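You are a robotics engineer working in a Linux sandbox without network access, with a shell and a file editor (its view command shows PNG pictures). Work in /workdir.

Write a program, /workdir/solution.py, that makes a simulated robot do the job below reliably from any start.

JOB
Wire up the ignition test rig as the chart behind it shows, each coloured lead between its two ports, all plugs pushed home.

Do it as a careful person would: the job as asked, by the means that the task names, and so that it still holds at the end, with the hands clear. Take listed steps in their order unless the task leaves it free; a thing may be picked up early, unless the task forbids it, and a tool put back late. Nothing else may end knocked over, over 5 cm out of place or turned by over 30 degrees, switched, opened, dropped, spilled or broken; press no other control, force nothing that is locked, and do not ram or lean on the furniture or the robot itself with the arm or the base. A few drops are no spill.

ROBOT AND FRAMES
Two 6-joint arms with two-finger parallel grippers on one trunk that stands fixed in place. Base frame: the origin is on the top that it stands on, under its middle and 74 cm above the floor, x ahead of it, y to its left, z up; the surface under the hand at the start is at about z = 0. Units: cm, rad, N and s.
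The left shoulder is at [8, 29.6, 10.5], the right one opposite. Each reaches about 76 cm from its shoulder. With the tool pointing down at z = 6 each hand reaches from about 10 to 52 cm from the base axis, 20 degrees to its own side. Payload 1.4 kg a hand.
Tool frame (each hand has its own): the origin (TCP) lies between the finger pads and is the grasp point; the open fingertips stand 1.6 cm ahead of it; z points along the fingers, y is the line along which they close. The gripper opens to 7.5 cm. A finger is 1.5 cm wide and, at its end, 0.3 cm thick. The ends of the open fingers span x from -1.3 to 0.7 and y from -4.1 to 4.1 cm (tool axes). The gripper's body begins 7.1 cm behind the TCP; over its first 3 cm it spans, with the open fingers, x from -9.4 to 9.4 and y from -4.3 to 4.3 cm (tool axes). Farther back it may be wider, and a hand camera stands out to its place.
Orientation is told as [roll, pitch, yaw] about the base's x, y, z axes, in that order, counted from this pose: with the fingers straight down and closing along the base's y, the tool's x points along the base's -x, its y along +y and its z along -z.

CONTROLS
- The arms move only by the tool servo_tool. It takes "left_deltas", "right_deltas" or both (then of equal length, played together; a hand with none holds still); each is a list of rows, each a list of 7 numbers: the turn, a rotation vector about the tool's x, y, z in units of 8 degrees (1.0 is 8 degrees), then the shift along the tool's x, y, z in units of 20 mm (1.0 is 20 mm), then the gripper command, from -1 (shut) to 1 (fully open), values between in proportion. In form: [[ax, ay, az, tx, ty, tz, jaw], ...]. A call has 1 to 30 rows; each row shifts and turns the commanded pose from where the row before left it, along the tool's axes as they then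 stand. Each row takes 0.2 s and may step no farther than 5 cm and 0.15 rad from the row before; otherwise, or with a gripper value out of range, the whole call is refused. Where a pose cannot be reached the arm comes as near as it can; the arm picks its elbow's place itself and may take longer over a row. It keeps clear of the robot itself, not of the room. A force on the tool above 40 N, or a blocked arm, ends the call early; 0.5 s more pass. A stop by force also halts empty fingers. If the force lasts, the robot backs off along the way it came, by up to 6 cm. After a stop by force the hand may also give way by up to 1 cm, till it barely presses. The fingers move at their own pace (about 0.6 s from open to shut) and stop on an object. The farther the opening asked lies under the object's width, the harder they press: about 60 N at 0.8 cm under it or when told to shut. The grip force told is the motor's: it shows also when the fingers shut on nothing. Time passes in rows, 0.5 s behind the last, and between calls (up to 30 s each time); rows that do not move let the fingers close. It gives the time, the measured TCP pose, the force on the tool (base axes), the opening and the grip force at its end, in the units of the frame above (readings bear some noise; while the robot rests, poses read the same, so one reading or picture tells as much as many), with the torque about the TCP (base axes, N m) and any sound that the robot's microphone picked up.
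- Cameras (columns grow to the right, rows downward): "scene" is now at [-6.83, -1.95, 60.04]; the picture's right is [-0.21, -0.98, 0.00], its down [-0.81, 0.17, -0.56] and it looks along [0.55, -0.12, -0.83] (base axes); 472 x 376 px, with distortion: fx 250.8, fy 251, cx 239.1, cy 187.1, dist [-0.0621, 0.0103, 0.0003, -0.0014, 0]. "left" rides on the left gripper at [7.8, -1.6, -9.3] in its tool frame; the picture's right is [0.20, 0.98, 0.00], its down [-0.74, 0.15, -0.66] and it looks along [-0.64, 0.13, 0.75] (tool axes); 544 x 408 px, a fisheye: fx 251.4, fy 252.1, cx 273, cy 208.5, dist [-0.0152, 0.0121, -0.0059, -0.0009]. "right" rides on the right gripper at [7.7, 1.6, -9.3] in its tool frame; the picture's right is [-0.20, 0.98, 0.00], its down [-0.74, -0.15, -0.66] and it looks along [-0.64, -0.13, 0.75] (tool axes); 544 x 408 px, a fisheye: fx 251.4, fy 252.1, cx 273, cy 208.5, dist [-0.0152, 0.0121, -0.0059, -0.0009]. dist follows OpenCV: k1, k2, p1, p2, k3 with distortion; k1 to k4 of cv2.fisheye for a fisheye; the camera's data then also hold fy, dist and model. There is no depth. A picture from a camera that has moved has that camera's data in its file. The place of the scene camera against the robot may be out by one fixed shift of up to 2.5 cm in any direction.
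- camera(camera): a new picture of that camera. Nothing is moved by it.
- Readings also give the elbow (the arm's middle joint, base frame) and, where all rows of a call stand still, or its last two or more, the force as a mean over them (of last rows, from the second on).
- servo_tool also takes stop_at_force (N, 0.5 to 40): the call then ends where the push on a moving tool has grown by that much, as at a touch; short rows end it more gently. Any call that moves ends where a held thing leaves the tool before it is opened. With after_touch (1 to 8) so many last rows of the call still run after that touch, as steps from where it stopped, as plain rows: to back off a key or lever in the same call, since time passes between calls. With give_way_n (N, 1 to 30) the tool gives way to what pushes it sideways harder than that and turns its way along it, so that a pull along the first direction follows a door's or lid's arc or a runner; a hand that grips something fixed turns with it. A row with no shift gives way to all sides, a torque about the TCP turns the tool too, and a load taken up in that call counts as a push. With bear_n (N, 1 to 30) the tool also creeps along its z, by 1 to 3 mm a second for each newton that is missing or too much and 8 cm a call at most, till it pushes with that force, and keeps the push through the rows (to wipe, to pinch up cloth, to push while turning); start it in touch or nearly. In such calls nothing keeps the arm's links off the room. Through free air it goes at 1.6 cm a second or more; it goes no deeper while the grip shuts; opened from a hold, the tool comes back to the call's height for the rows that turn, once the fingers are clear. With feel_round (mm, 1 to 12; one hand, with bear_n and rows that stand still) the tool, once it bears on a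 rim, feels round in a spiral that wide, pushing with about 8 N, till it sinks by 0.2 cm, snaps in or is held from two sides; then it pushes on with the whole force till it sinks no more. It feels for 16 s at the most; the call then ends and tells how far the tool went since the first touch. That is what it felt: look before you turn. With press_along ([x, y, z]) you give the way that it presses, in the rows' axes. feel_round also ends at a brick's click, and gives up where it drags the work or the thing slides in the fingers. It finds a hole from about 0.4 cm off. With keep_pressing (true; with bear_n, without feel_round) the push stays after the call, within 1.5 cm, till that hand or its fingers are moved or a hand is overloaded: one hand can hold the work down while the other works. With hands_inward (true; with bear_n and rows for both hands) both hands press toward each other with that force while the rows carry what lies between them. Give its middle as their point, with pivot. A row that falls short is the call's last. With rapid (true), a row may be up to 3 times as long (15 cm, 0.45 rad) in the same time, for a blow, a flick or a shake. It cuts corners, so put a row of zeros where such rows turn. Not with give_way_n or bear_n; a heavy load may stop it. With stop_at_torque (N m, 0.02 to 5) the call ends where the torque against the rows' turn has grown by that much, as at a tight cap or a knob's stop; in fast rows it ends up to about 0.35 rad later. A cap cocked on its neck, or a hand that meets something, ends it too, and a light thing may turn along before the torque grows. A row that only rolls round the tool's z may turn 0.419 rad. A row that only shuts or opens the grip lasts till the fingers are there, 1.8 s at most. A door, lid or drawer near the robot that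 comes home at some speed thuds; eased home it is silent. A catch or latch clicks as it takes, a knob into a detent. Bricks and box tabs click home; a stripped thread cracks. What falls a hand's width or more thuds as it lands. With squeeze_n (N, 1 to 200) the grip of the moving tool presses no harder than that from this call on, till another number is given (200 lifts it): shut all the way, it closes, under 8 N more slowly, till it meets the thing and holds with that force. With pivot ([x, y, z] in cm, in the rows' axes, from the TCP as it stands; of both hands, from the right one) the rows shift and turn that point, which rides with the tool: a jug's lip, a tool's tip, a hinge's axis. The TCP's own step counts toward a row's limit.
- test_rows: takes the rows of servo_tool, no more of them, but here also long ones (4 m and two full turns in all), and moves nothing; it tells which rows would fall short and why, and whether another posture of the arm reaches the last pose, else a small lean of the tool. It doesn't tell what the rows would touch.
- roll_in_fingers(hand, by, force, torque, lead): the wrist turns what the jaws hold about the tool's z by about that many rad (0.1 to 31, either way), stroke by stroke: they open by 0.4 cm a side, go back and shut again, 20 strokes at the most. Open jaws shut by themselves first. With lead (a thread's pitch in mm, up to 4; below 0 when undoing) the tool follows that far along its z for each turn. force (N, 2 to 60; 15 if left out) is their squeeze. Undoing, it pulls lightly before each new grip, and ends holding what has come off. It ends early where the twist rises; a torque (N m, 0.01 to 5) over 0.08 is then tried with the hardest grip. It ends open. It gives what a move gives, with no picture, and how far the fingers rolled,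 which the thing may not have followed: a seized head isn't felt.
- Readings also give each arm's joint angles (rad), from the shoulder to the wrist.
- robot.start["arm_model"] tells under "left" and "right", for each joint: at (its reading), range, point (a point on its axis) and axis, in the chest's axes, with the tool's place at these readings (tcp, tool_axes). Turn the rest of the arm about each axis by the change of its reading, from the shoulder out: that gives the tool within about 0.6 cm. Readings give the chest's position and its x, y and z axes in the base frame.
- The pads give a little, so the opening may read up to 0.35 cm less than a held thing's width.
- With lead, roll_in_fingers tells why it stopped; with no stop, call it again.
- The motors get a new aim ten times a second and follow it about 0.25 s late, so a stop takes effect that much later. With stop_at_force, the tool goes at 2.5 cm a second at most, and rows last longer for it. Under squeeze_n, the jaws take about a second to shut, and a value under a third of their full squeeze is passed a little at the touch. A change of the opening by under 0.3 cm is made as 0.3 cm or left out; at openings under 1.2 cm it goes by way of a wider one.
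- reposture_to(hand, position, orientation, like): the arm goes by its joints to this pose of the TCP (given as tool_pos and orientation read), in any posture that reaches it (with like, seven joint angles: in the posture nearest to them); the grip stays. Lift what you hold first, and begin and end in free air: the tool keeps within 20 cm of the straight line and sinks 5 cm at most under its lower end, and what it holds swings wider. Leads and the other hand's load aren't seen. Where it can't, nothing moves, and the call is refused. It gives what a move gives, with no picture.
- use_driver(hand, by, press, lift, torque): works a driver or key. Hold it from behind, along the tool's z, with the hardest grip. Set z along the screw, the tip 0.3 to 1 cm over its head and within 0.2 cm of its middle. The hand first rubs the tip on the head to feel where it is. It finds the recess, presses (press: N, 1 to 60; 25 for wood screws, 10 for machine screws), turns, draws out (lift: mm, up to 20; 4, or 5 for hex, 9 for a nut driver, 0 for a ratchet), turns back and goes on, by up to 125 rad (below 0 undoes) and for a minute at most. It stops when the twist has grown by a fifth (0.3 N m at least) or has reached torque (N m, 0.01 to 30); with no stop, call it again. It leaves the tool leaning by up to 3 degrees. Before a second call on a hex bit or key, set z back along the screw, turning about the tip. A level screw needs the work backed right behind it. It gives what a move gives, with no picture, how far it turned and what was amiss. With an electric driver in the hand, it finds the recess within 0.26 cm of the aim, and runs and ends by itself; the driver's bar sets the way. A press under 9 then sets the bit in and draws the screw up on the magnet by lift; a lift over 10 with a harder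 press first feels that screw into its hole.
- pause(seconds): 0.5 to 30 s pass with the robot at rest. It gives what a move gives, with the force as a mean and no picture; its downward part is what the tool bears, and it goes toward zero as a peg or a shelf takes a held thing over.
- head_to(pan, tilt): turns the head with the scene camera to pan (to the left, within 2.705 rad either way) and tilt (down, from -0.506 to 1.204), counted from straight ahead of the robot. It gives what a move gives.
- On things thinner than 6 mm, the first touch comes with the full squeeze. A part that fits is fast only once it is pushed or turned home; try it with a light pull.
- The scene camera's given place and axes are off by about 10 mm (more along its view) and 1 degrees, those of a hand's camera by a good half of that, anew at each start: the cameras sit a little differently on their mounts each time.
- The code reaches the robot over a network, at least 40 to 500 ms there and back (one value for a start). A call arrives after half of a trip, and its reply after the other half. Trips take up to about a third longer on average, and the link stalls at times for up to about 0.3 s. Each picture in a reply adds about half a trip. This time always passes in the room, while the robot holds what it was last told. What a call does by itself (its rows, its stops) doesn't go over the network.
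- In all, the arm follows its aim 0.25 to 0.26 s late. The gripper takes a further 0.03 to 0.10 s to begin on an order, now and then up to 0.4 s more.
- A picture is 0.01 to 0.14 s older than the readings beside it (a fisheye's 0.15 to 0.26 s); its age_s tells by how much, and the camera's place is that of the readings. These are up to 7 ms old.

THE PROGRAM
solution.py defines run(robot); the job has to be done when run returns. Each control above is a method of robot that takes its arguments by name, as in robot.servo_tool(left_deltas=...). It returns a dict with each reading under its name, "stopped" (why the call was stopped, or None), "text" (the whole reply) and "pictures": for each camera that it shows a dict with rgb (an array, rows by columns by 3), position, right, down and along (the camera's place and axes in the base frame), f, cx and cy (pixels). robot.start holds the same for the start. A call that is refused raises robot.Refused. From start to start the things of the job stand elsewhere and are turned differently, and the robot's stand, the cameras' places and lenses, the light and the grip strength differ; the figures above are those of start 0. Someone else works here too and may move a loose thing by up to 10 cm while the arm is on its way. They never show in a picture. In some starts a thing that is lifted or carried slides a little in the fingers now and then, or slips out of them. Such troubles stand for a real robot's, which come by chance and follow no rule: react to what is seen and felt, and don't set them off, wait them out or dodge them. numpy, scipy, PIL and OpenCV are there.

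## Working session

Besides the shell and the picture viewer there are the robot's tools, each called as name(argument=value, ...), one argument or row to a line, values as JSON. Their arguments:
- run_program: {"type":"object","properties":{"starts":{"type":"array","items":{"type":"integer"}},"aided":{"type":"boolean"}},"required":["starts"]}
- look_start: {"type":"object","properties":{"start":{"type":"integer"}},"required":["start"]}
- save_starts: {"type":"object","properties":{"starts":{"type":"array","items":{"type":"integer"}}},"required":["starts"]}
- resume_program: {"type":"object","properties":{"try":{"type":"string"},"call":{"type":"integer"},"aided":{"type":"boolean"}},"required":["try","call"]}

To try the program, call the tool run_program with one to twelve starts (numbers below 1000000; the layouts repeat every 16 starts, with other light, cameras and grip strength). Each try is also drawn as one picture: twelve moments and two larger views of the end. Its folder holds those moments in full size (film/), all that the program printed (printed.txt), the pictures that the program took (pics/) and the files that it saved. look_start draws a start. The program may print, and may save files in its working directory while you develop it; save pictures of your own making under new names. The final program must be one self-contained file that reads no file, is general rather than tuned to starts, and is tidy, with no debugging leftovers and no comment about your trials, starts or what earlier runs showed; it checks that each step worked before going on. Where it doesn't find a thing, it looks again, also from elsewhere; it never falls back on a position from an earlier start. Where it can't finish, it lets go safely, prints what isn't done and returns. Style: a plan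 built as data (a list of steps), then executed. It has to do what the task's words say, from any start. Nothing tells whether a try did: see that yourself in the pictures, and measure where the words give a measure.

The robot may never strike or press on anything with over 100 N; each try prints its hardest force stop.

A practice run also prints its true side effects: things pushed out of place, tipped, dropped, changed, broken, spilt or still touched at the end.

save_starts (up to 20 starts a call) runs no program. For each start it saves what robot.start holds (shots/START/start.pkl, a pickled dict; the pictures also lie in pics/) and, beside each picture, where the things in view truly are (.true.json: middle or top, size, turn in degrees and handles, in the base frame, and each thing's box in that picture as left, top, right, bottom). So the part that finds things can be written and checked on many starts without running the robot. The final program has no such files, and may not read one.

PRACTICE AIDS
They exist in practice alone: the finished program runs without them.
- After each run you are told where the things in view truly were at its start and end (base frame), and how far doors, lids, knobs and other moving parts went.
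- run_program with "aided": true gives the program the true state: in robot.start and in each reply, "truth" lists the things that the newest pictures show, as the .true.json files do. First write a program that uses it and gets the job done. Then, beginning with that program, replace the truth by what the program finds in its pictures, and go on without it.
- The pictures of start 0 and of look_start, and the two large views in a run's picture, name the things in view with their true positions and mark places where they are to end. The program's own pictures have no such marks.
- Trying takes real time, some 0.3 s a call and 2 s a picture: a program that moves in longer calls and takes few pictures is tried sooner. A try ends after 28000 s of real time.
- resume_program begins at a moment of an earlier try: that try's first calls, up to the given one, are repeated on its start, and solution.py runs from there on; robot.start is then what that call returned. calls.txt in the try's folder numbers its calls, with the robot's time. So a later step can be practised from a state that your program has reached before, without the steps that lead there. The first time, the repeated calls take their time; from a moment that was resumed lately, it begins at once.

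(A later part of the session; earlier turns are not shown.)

View /workdir/view/sc0.png

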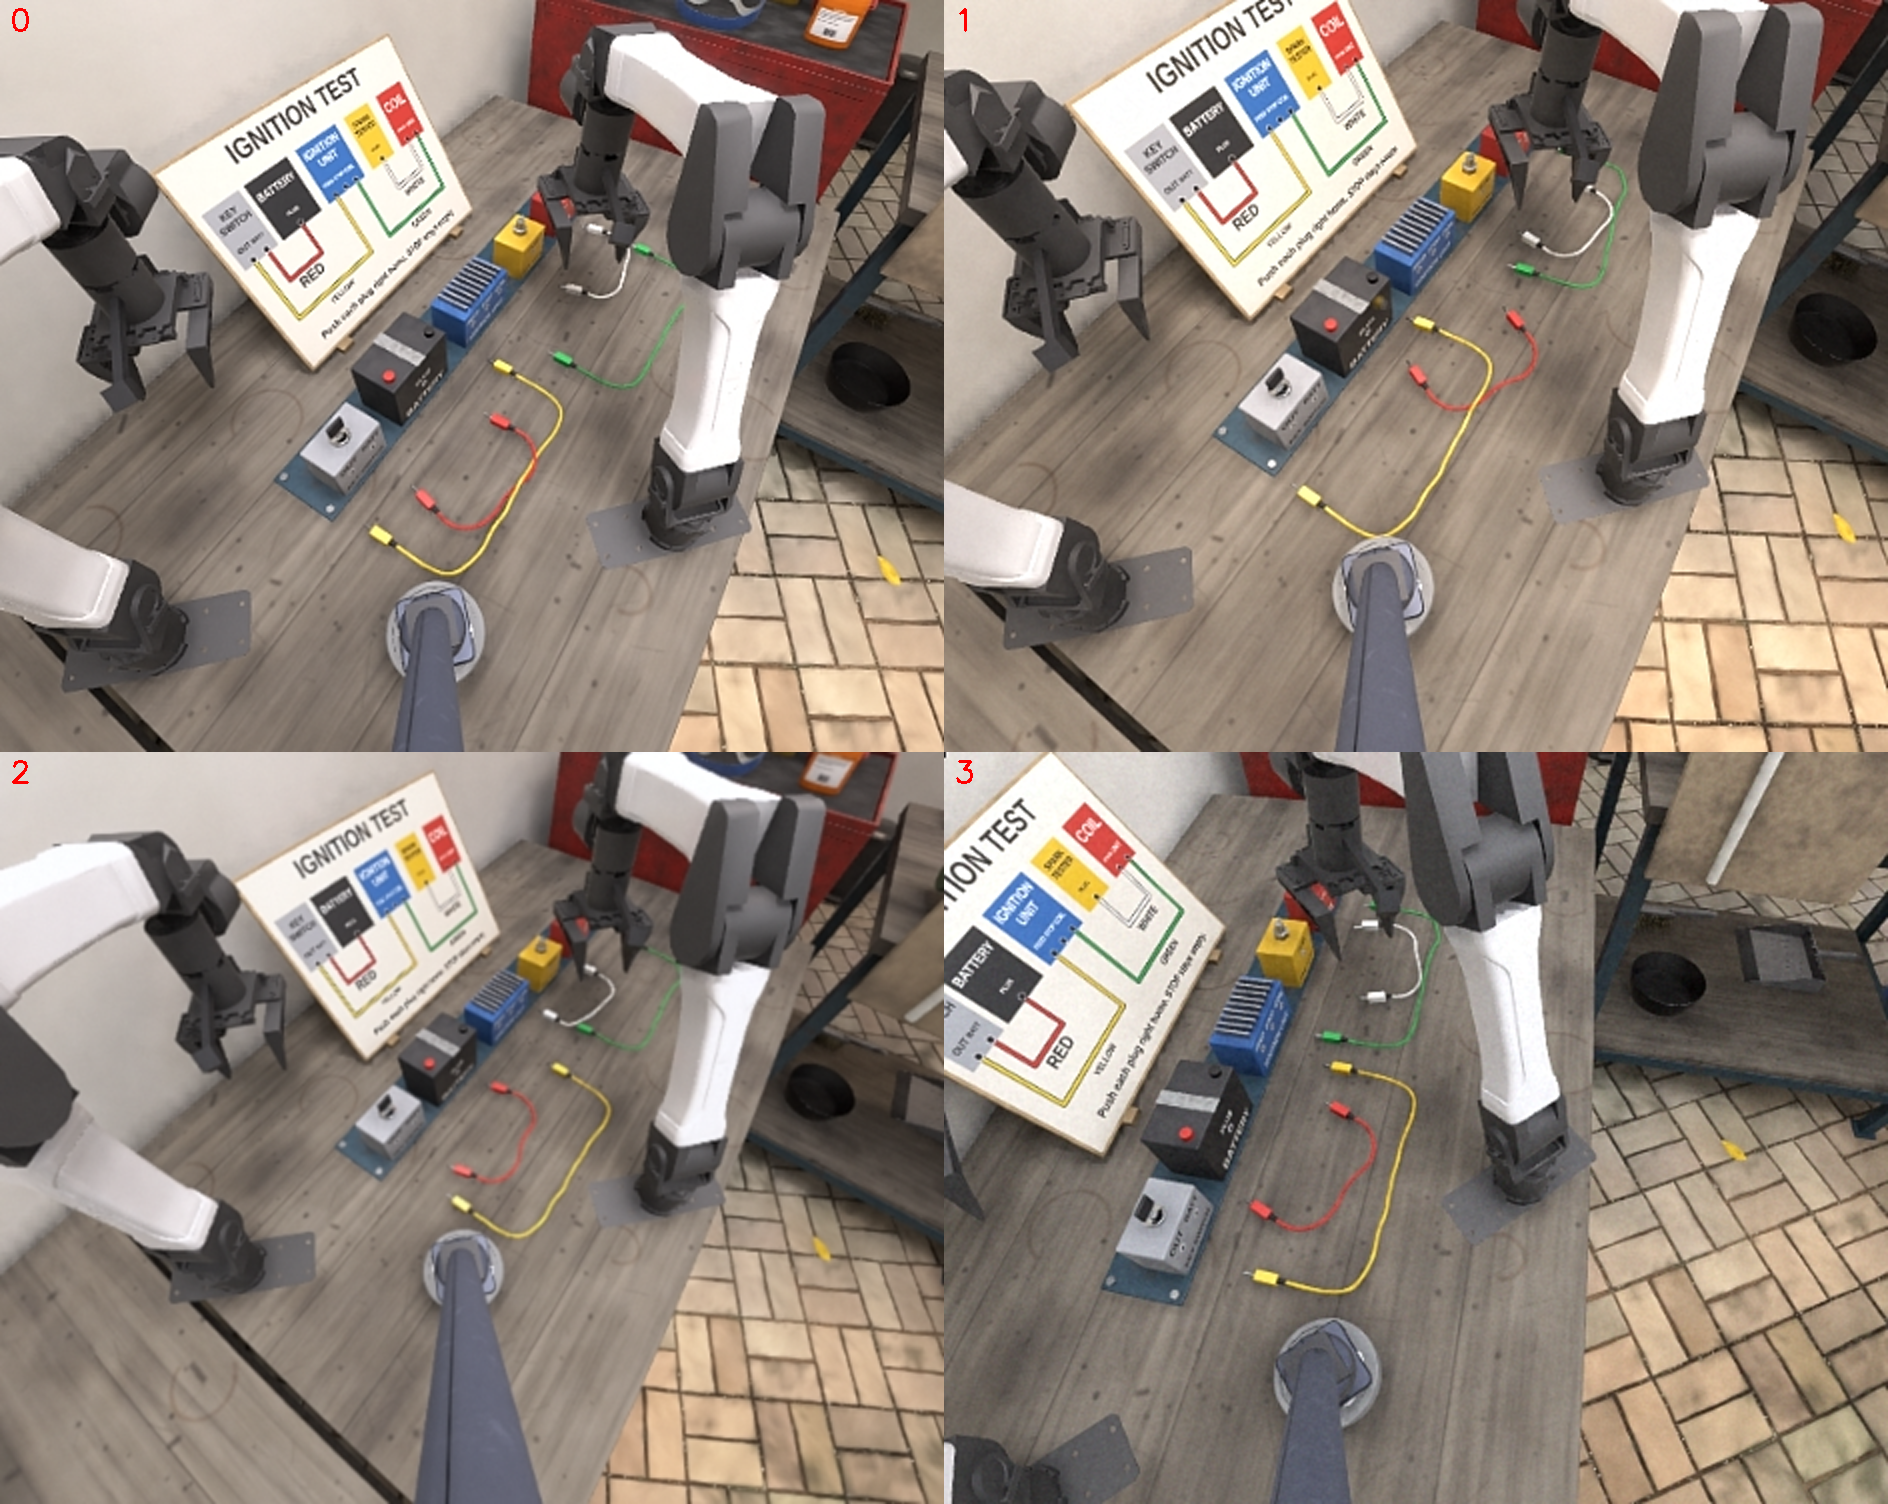

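View /workdir/view/sc1.png

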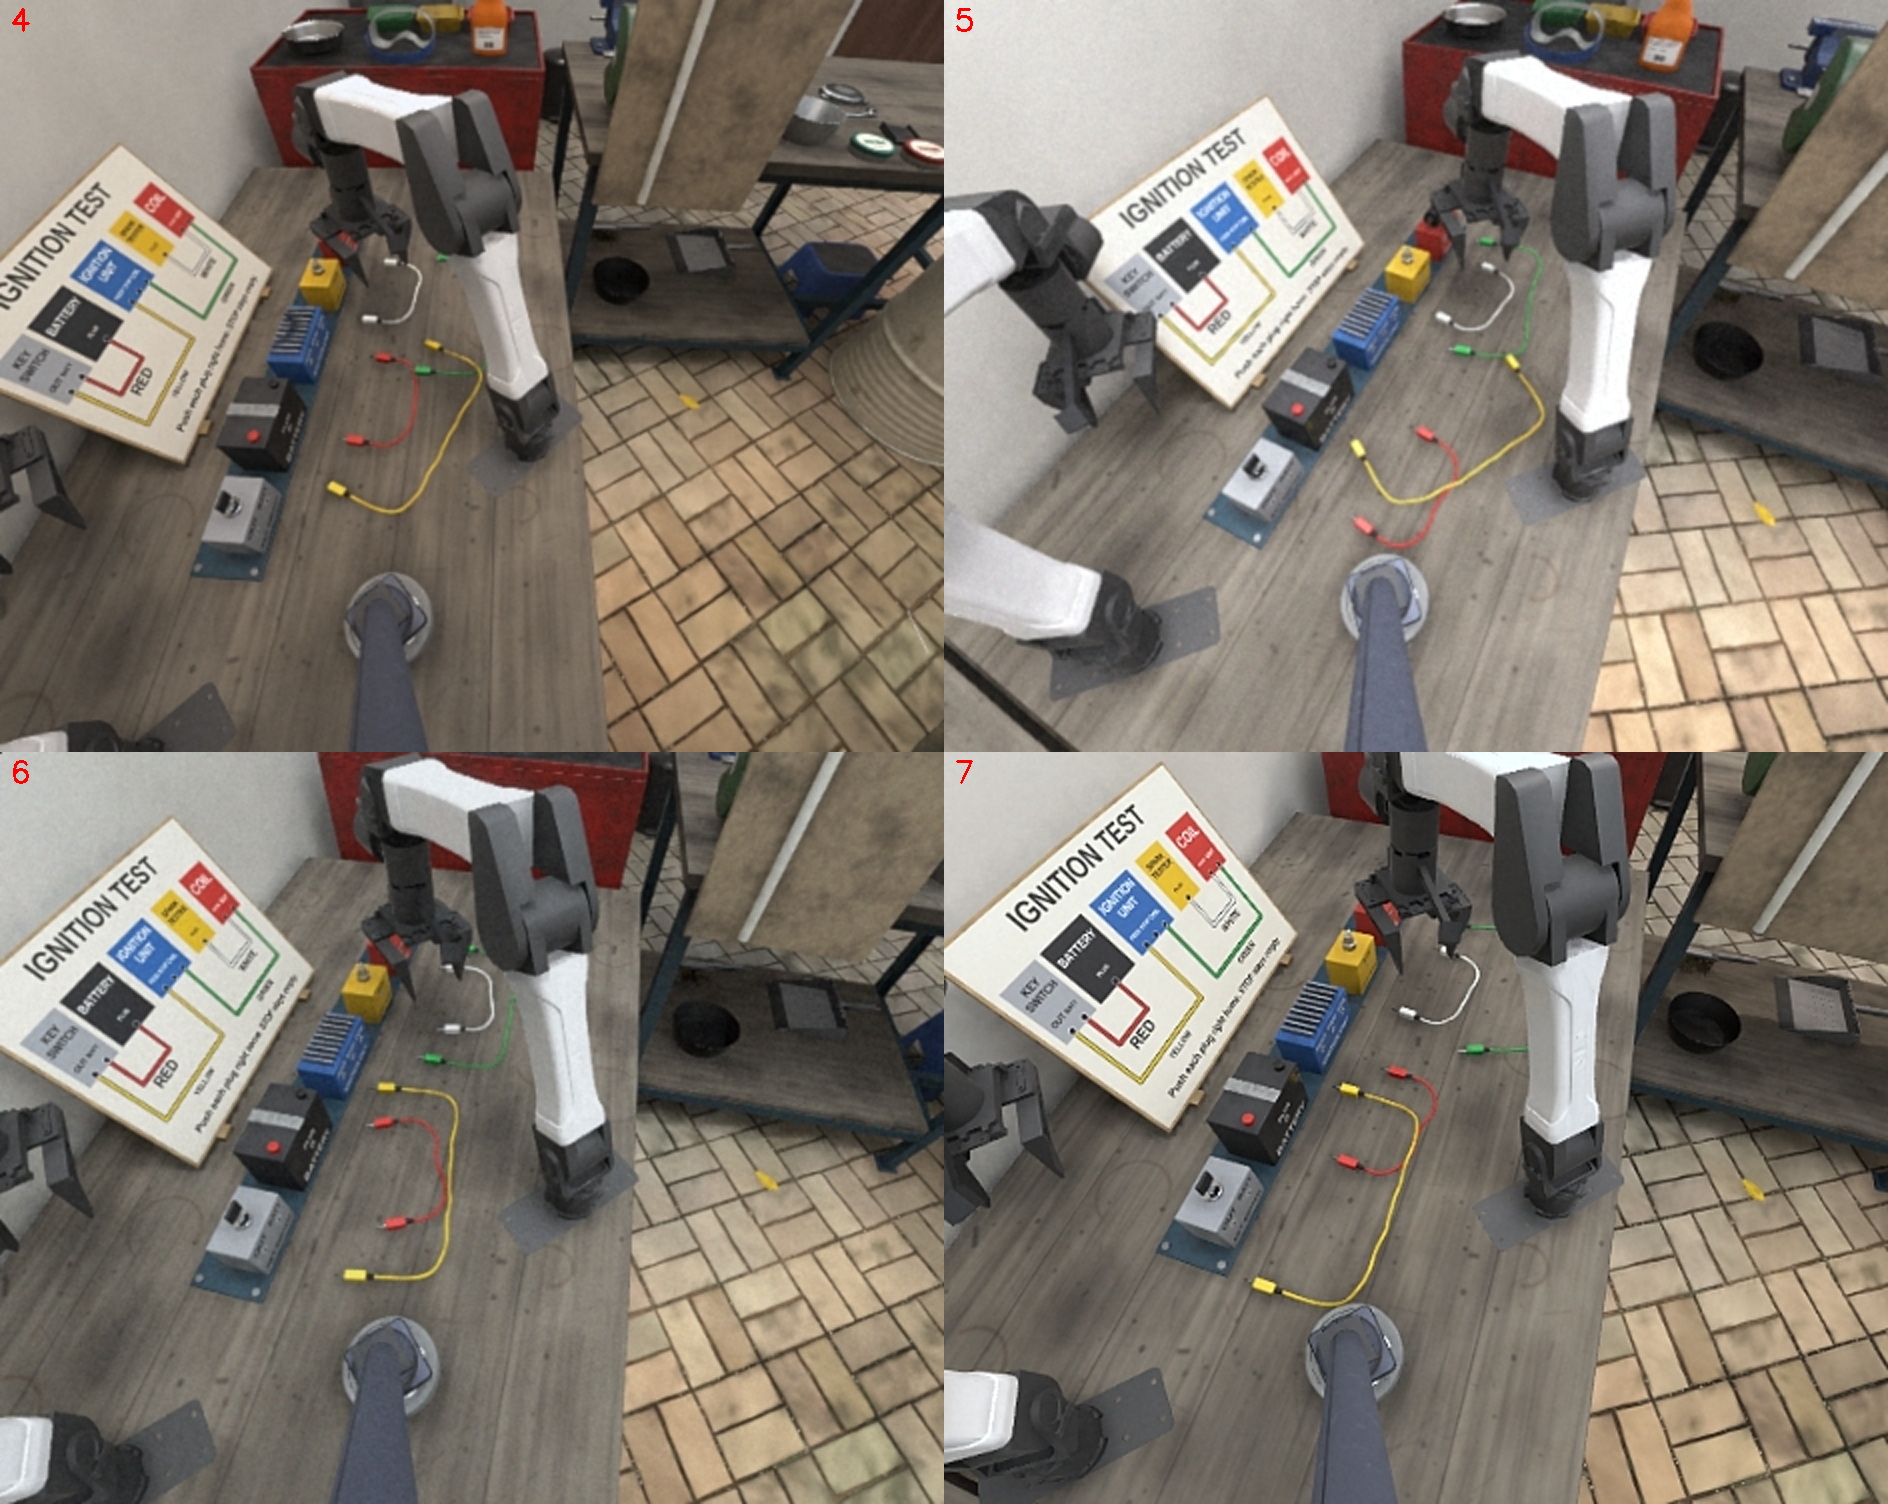

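View /workdir/view/sc2.png

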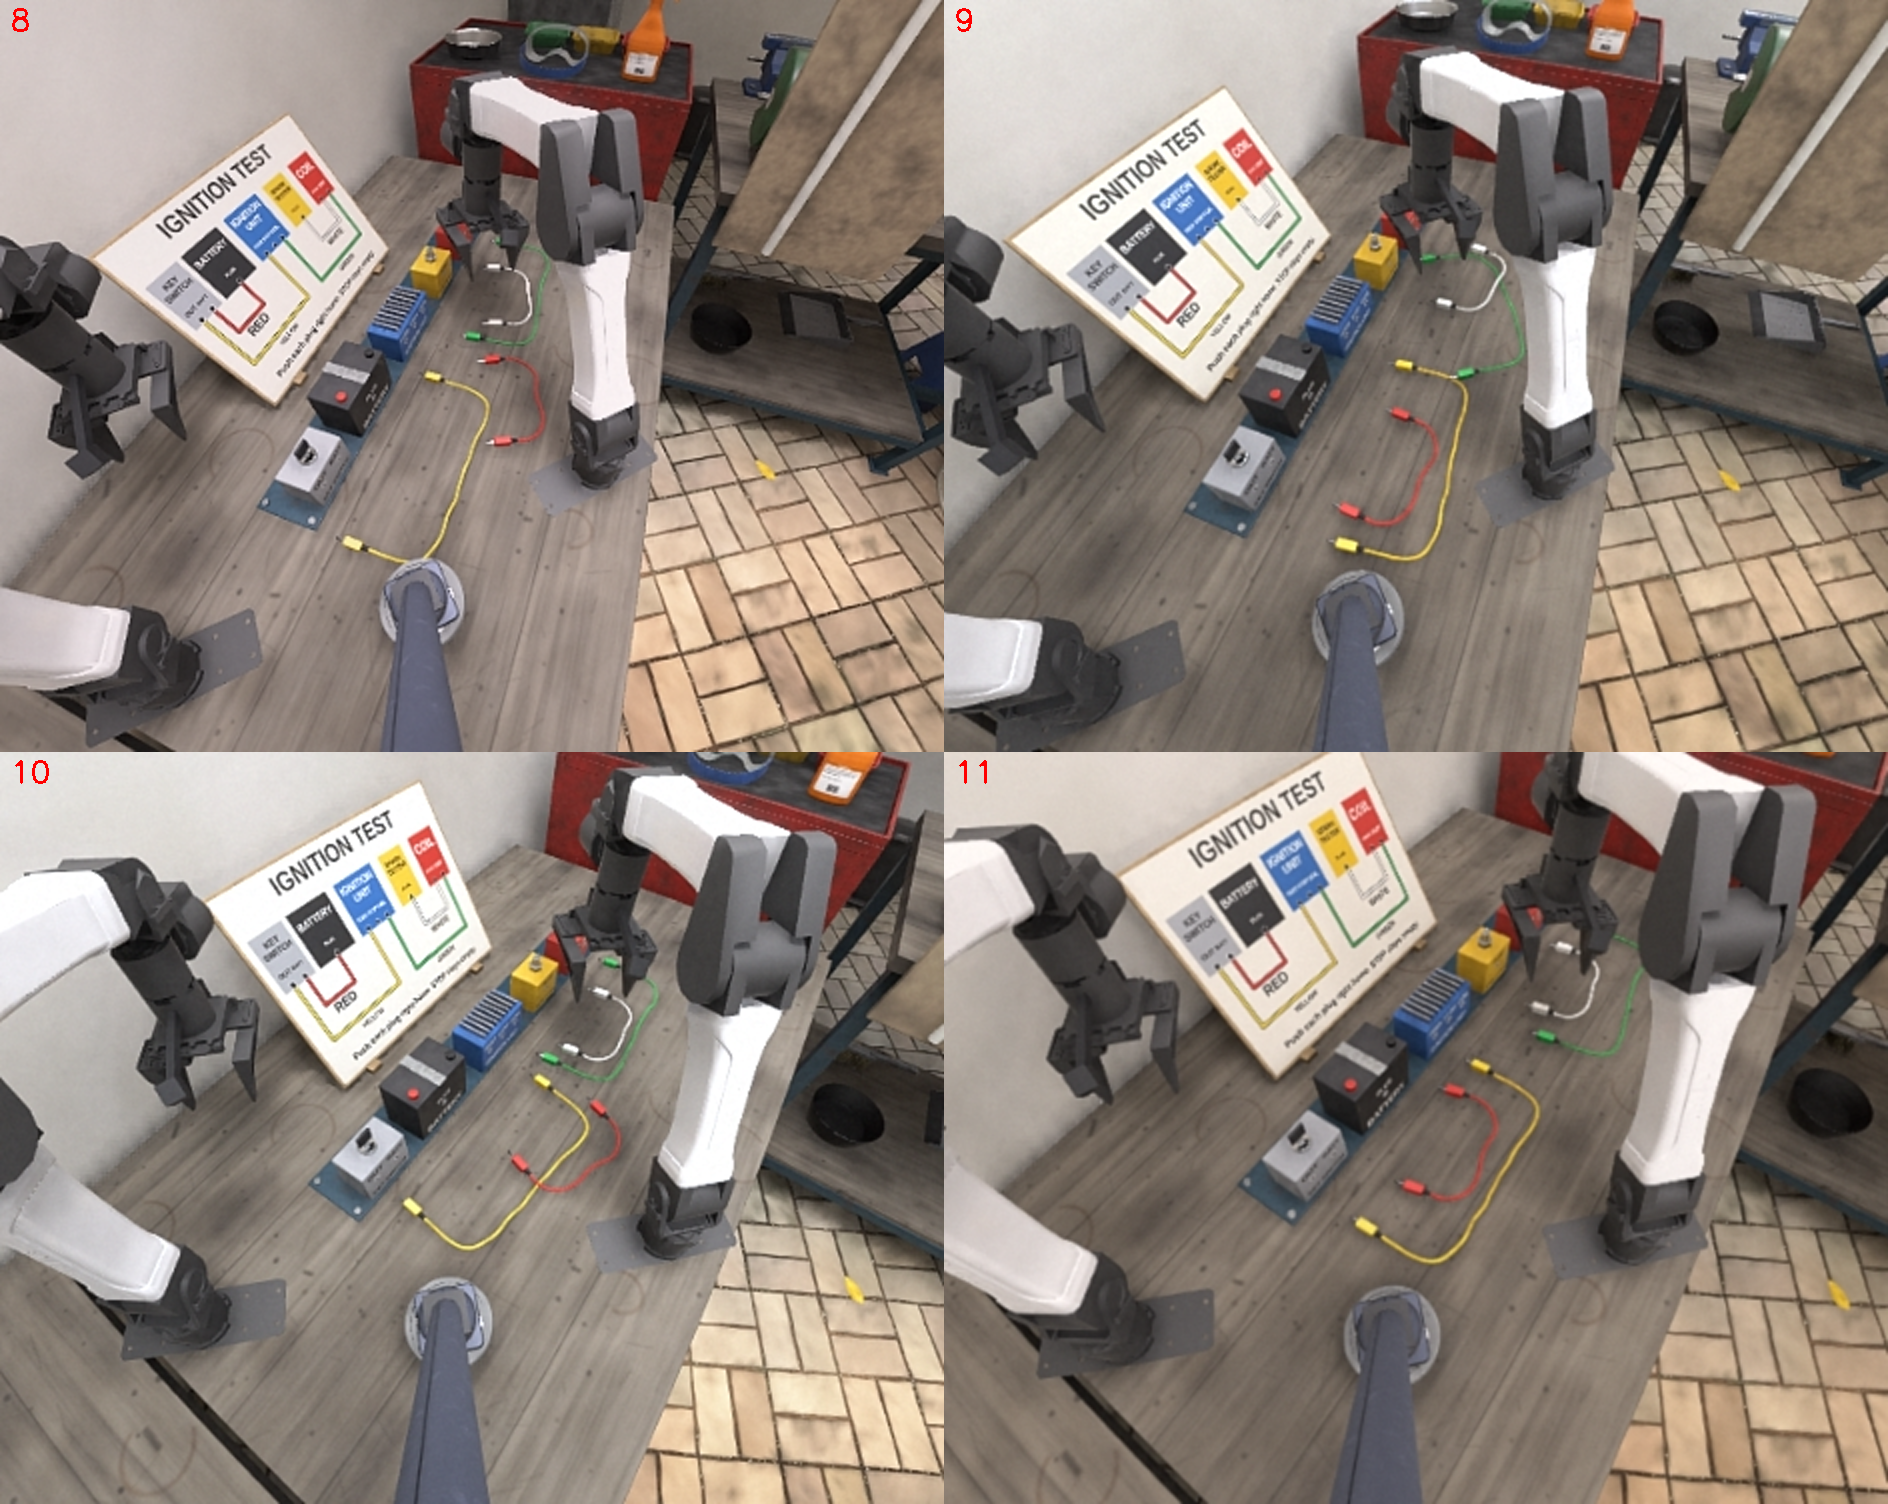

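View /workdir/view/sc3.png

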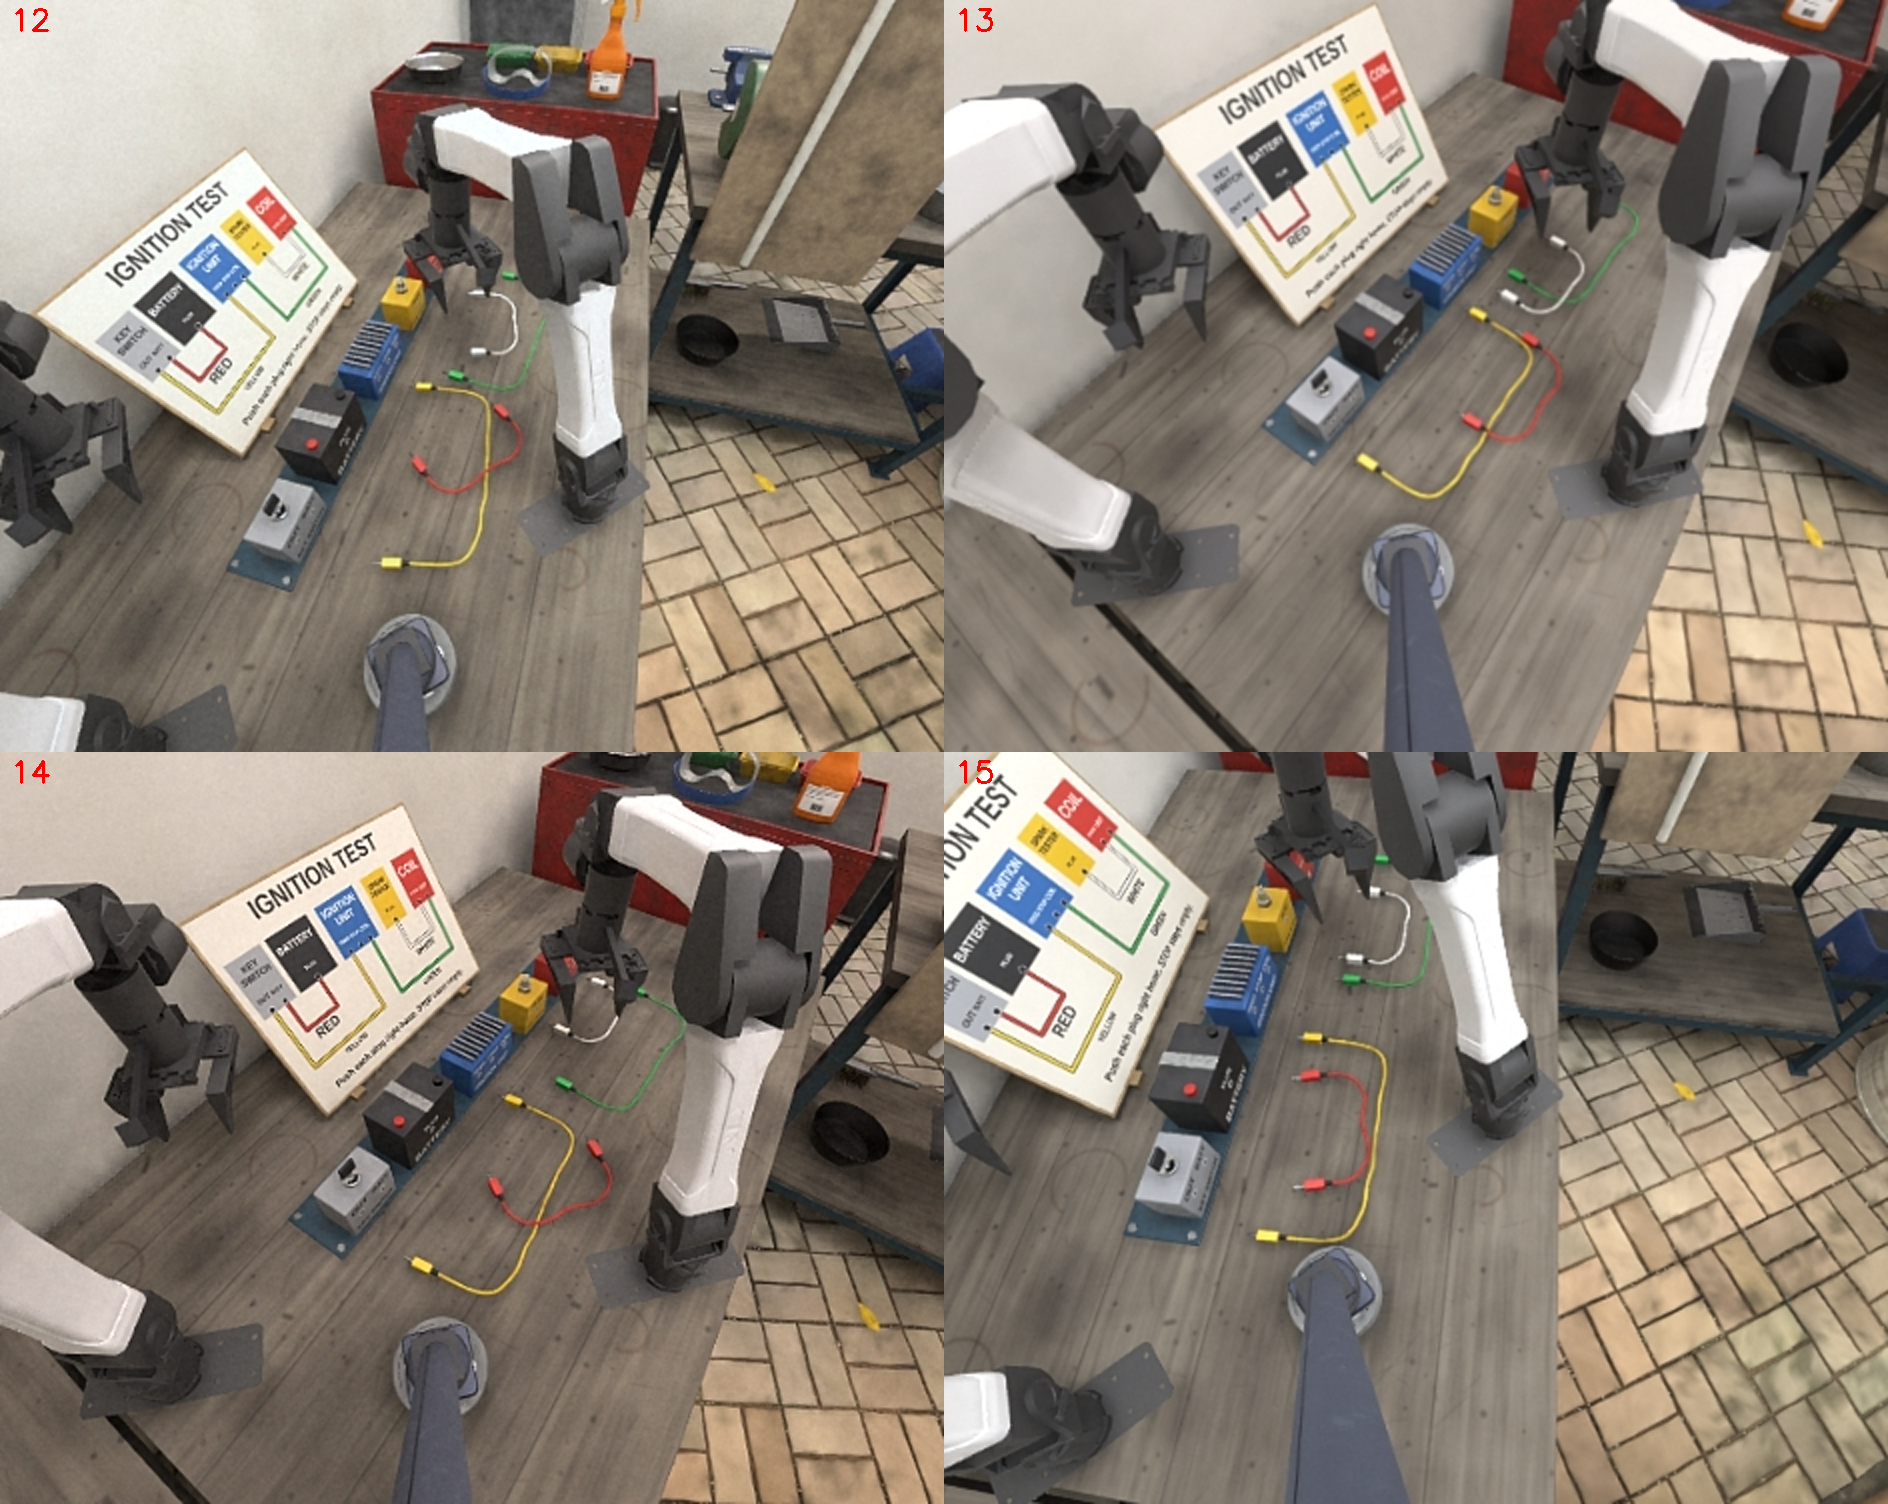

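```bash
cd /workdir; python3 -c "
import json,pickle
for s in range(16):
    seen={}
    for c in ['scene','left','right']:
        for t in json.load(open(f'shots/{s}/pics/000_{c}.true.json'))['things']:
            if 'lead' in t['name']: continue
            seen[(t['name'],tuple(t['centre']))]=t
    d=pickle.load(open(f'shots/{s}/start.pkl','rb'))
    print(s,d['left_tool_pos'],d['right_tool_pos'],d['head pan, tilt'],d['pictures']['scene']['position'],d['pictures']['scene']['f'],d['pictures']['right']['f'],d['pictures']['left']['f'], d['pictures']['right']['rgb'].shape,d['pictures']['scene']['rgb'].shape)
    print('   ',' | '.join(f\"{k[0][:3]} {k[1][0]},{k[1][1]},{k[1][2]} y{t.get('yaw'):.0f} t{t.get('tilt')}\" for k,t in sorted(seen.items())))
"
python3 -c "
import pickle,numpy as np,cv2
ims=[]
for s in range(12):
    d=pickle.load(open(f'shots/{s}/start.pkl','rb'))
    im=d['pictures']['right']['rgb'][::-1,::-1,::-1].copy()
    cv2.putText(im,str(s),(10,30),0,1,(0,0,255),2)
    ims.append(im)
cv2.imwrite(f'view/r.png',np.vstack([np.hstack(ims[i*3:i*3+3]) for i in range(4)]))
import scipy,PIL
print(cv2.__version__,np.__version__,scipy.__version__,PIL.__version__)
"; python3 -c "import matplotlib" ; python3 -c "import torch"; python3 -c "import mujoco"; python3 -c "import sklearn"; which gcc g++
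```

```text
0 [29.94, 24.27, 13.8] [39.84, -29.78, 13.08] [-0.209, 0.974] [-6.83 -1.95 60.04] 250.8 251.4 251.4 (408, 544, 3) (376, 472, 3)
    gre 32.3,-24.5,0.6 y-47 t90 | gre 51.9,-45.8,0.6 y-47 t90 | red 15.6,-1.2,0.6 y-58 t90 | red 24.1,-12.9,0.7 y-45 t86 | whi 45.3,-30.7,0.6 y-33 t90 | whi 58.7,-39.5,0.6 y-33 t90 | yel 12.3,4.7,0.6 y-45 t90 | yel 32.7,-15.4,0.6 y-46 t90
1 [29.9, 24.28, 13.1] [39.79, -29.78, 13.06] [-0.232, 1.054] [-7.63 -1.98 59.33] 260.4 251.4 251.4 (408, 544, 3) (376, 472, 3)
    gre 38.4,-27.9,0.6 y-34 t90 | gre 62.5,-44.1,0.6 y-34 t90 | red 24.7,-9.0,0.6 y-71 t90 | red 30.2,-23.9,0.6 y-70 t90 | whi 43.9,-30.9,0.6 y-53 t90 | yel 12.1,6.6,0.6 y-47 t90 | yel 32.2,-11.5,0.6 y-37 t90
2 [30.01, 24.16, 13.07] [39.97, -29.77, 13.04] [-0.182, 1.077] [-7.76 -1.51 59.13] 196.6 251.4 251.4 (408, 544, 3) (376, 472, 3)
    gre 38.5,-28.6,0.6 y-42 t90 | red 14.6,-1.9,0.6 y-32 t90 | red 28.3,-10.3,0.6 y-32 t90 | whi 42.9,-23.1,0.6 y-46 t90 | whi 54.0,-34.6,0.6 y-46 t90 | yel 9.7,-0.9,0.6 y-45 t90 | yel 30.1,-21.5,0.6 y-45 t90
3 [30.07, 24.19, 13.14] [39.81, -29.81, 13.11] [-0.623, 1.047] [-8.96 -5.05 59.39] 262.9 251.4 251.4 (408, 544, 3) (376, 472, 3)
    gre 37.9,-21.7,0.6 y-45 t90 | red 20.4,-2.0,0.6 y-66 t90 | red 26.9,-16.6,0.6 y-66 t90 | whi 40.8,-31.0,0.6 y-28 t90 | whi 54.9,-38.5,0.6 y-28 t90 | yel 12.8,1.1,0.6 y-47 t90 | yel 32.6,-20.1,0.6 y-47 t90
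4 [29.96, 24.24, 13.19] [39.77, -29.82, 13.08] [-0.742, 0.974] [-9.08 -6.33 60.04] 211.9 251.4 251.4 (408, 544, 3) (376, 472, 3)
    gre 27.1,-26.0,0.6 y-47 t90 | gre 46.8,-47.3,0.6 y-47 t90 | red 23.9,-10.2,0.6 y-51 t90 | red 33.9,-22.7,0.6 y-51 t90 | whi 43.0,-26.0,0.6 y-50 t90 | whi 53.3,-38.2,0.6 y-50 t90 | yel 19.2,-4.0,0.6 y-67 t90 | yel 30.4,-30.8,0.6 y-67 t90
5 [30.05, 24.24, 13.11] [39.75, -29.77, 13.11] [-0.333, 0.984] [-7.24 -3.04 59.94] 218.4 251.4 251.4 (408, 544, 3) (376, 472, 3)
    gre 32.4,-23.3,0.6 y-33 t90 | gre 56.8,-39.0,0.6 y-33 t90 | red 10.2,0.2,0.6 y-55 t90 | red 20.1,-12.1,0.6 y-53 t90 | whi 40.4,-23.0,0.6 y-55 t90 | whi 49.5,-36.2,0.6 y-55 t90 | yel 21.2,-2.1,0.6 y-79 t90 | yel 27.3,-30.2,0.6 y-84 t90
6 [29.96, 24.23, 13.29] [39.85, -29.78, 13.07] [-0.585, 0.99] [-8.31 -5.09 59.89] 240.0 251.4 251.4 (408, 544, 3) (376, 472, 3)
    gre 37.0,-26.3,0.6 y-44 t90 | red 15.4,-8.1,0.6 y-21 t90 | red 30.3,-14.0,0.6 y-21 t90 | whi 41.1,-32.5,0.6 y-32 t90 | whi 54.7,-40.9,0.6 y-32 t90 | yel 12.1,-0.8,0.6 y-35 t90 | yel 35.9,-17.4,0.6 y-35 t90
7 [29.97, 24.26, 13.22] [39.7, -29.79, 13.13] [-0.48, 1.023] [-8.1  -4.12 59.6 ] 248.4 251.4 251.4 (408, 544, 3) (376, 472, 3)
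    gre 30.7,-33.1,0.6 y-26 t90 | red 22.4,-8.6,0.6 y-49 t90 | red 32.4,-20.9,0.6 y-47 t90 | whi 42.1,-27.6,0.6 y-53 t90 | whi 51.7,-40.4,0.6 y-53 t90 | yel 12.1,6.6,0.6 y-45 t90 | yel 32.8,-13.4,0.6 y-45 t90
8 [29.97, 24.22, 13.24] [40.0, -29.8, 13.05] [-0.473, 0.951] [-7.46 -4.36 60.26] 205.8 251.4 251.4 (408, 544, 3) (376, 472, 3)
    gre 37.2,-24.5,0.6 y-39 t90 | gre 59.8,-42.7,0.6 y-39 t90 | red 16.0,-19.3,0.6 y-21 t90 | red 30.9,-25.1,0.6 y-21 t90 | whi 38.3,-29.7,0.6 y-26 t90 | whi 52.6,-36.8,0.6 y-26 t90 | yel 11.4,6.1,0.6 y-45 t90 | yel 32.0,-14.3,0.6 y-45 t90
9 [29.84, 24.25, 14.27] [39.86, -29.78, 13.1] [-0.442, 0.969] [-7.47 -4.02 60.1 ] 219.5 251.4 251.4 (408, 544, 3) (376, 472, 3)
    gre 26.1,-27.5,0.6 y-8 t90 | gre 53.6,-34.2,0.6 y-12 t90 | red 13.1,-3.2,0.6 y-49 t90 | red 23.7,-15.2,0.6 y-48 t90 | whi 41.5,-31.4,0.6 y-42 t90 | whi 52.2,-44.7,0.6 y-51 t90 | yel 9.0,-1.3,0.6 y-38 t90 | yel 31.8,-19.2,0.6 y-38 t90
10 [30.1, 24.15, 13.09] [39.83, -29.79, 13.07] [-0.178, 1.026] [-7.26 -1.58 59.58] 222.5 251.4 251.4 (408, 544, 3) (376, 472, 3)
    gre 38.2,-22.6,0.6 y-40 t90 | gre 60.3,-41.4,0.6 y-40 t90 | red 20.0,-13.1,0.7 y-63 t87 | red 27.2,-27.6,0.6 y-65 t90 | whi 39.6,-26.7,0.6 y-38 t90 | whi 52.1,-36.6,0.6 y-38 t90 | yel 16.1,2.9,0.6 y-53 t90 | yel 33.7,-20.1,0.6 y-52 t90
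11 [30.15, 24.18, 13.1] [39.86, -29.8, 13.09] [-0.178, 1.044] [-7.42 -1.55 59.42] 243.0 251.4 251.4 (408, 544, 3) (376, 472, 3)
    gre 38.3,-29.8,0.6 y-35 t90 | red 17.5,-5.2,0.6 y-32 t90 | red 31.1,-13.7,0.6 y-32 t90 | whi 44.3,-30.9,0.6 y-34 t90 | whi 57.6,-39.7,0.6 y-34 t90 | yel 13.4,1.4,0.6 y-43 t90 | yel 34.6,-18.4,0.6 y-43 t90
12 [30.12, 24.17, 13.11] [39.74, -29.76, 13.08] [-0.517, 0.904] [-7.3  -4.95 60.71] 215.9 251.4 251.4 (408, 544, 3) (376, 472, 3)
    gre 35.3,-24.6,0.6 y-51 t90 | gre 53.5,-47.2,0.6 y-51 t90 | red 23.1,-11.8,0.6 y-83 t90 | red 25.0,-27.5,0.6 y-81 t90 | whi 38.0,-30.7,0.6 y-31 t90 | whi 51.7,-38.9,0.6 y-31 t90 | yel 12.1,-2.3,0.6 y-31 t90 | yel 35.9,-18.7,0.6 y-35 t90
13 [30.0, 24.2, 13.1] [39.8, -29.78, 13.07] [-0.164, 1.042] [-7.4  -1.42 59.43] 225.0 251.4 251.4 (408, 544, 3) (376, 472, 3)
    gre 42.4,-25.0,0.6 y-49 t90 | red 17.7,-11.6,0.6 y-45 t89 | red 29.4,-23.4,0.6 y-51 t90 | whi 38.2,-22.6,0.6 y-50 t90 | whi 48.8,-34.5,0.6 y-49 t90 | yel 14.4,3.3,0.6 y-43 t90 | yel 35.5,-16.6,0.6 y-44 t90
14 [29.98, 24.23, 13.12] [39.8, -29.8, 13.07] [-0.209, 0.965] [-6.74 -1.97 60.13] 231.5 251.4 251.4 (408, 544, 3) (376, 472, 3)
    gre 37.2,-26.0,0.6 y-48 t90 | red 21.3,-11.0,0.6 y-79 t88 | red 24.4,-26.7,0.6 y-79 t90 | whi 49.1,-29.6,0.6 y-45 t90 | whi 60.5,-40.8,0.6 y-45 t90 | yel 12.4,0.6,0.6 y-38 t90 | yel 35.4,-17.2,0.6 y-38 t90
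15 [29.97, 24.16, 13.14] [39.91, -29.75, 13.08] [-0.656, 1.121] [-9.72 -4.83 58.78] 240.4 251.4 251.4 (408, 544, 3) (376, 472, 3)
    gre 37.7,-27.8,0.6 y-45 t90 | gre 58.1,-48.3,0.6 y-45 t90 | red 13.0,-5.0,0.6 y-31 t90 | red 26.8,-13.3,0.6 y-30 t90 | whi 41.0,-30.6,0.6 y-46 t90 | whi 52.1,-42.1,0.6 y-46 t90 | yel 11.1,3.0,0.6 y-43 t90 | yel 32.1,-17.0,0.6 y-44 t90
4.12.0 2.3.5 1.16.1 12.3.0Traceback (most recent call last):
  File "<string>", line 1, in <module>
    import matplotlib
ModuleNotFoundError: No module named 'matplotlib'
Traceback (most recent call last):
  File "<string>", line 1, in <module>
    import torch
ModuleNotFoundError: No module named 'torch'
Traceback (most recent call last):
  File "<string>", line 1, in <module>
    import sklearn
ModuleNotFoundError: No module named 'sklearn'
which: no gcc in (/usr/local/sbin:/usr/local/bin:/usr/sbin:/usr/bin:/sbin:/bin)
which: no g++ in (/usr/local/sbin:/usr/local/bin:/usr/sbin:/usr/bin:/sbin:/bin)
```

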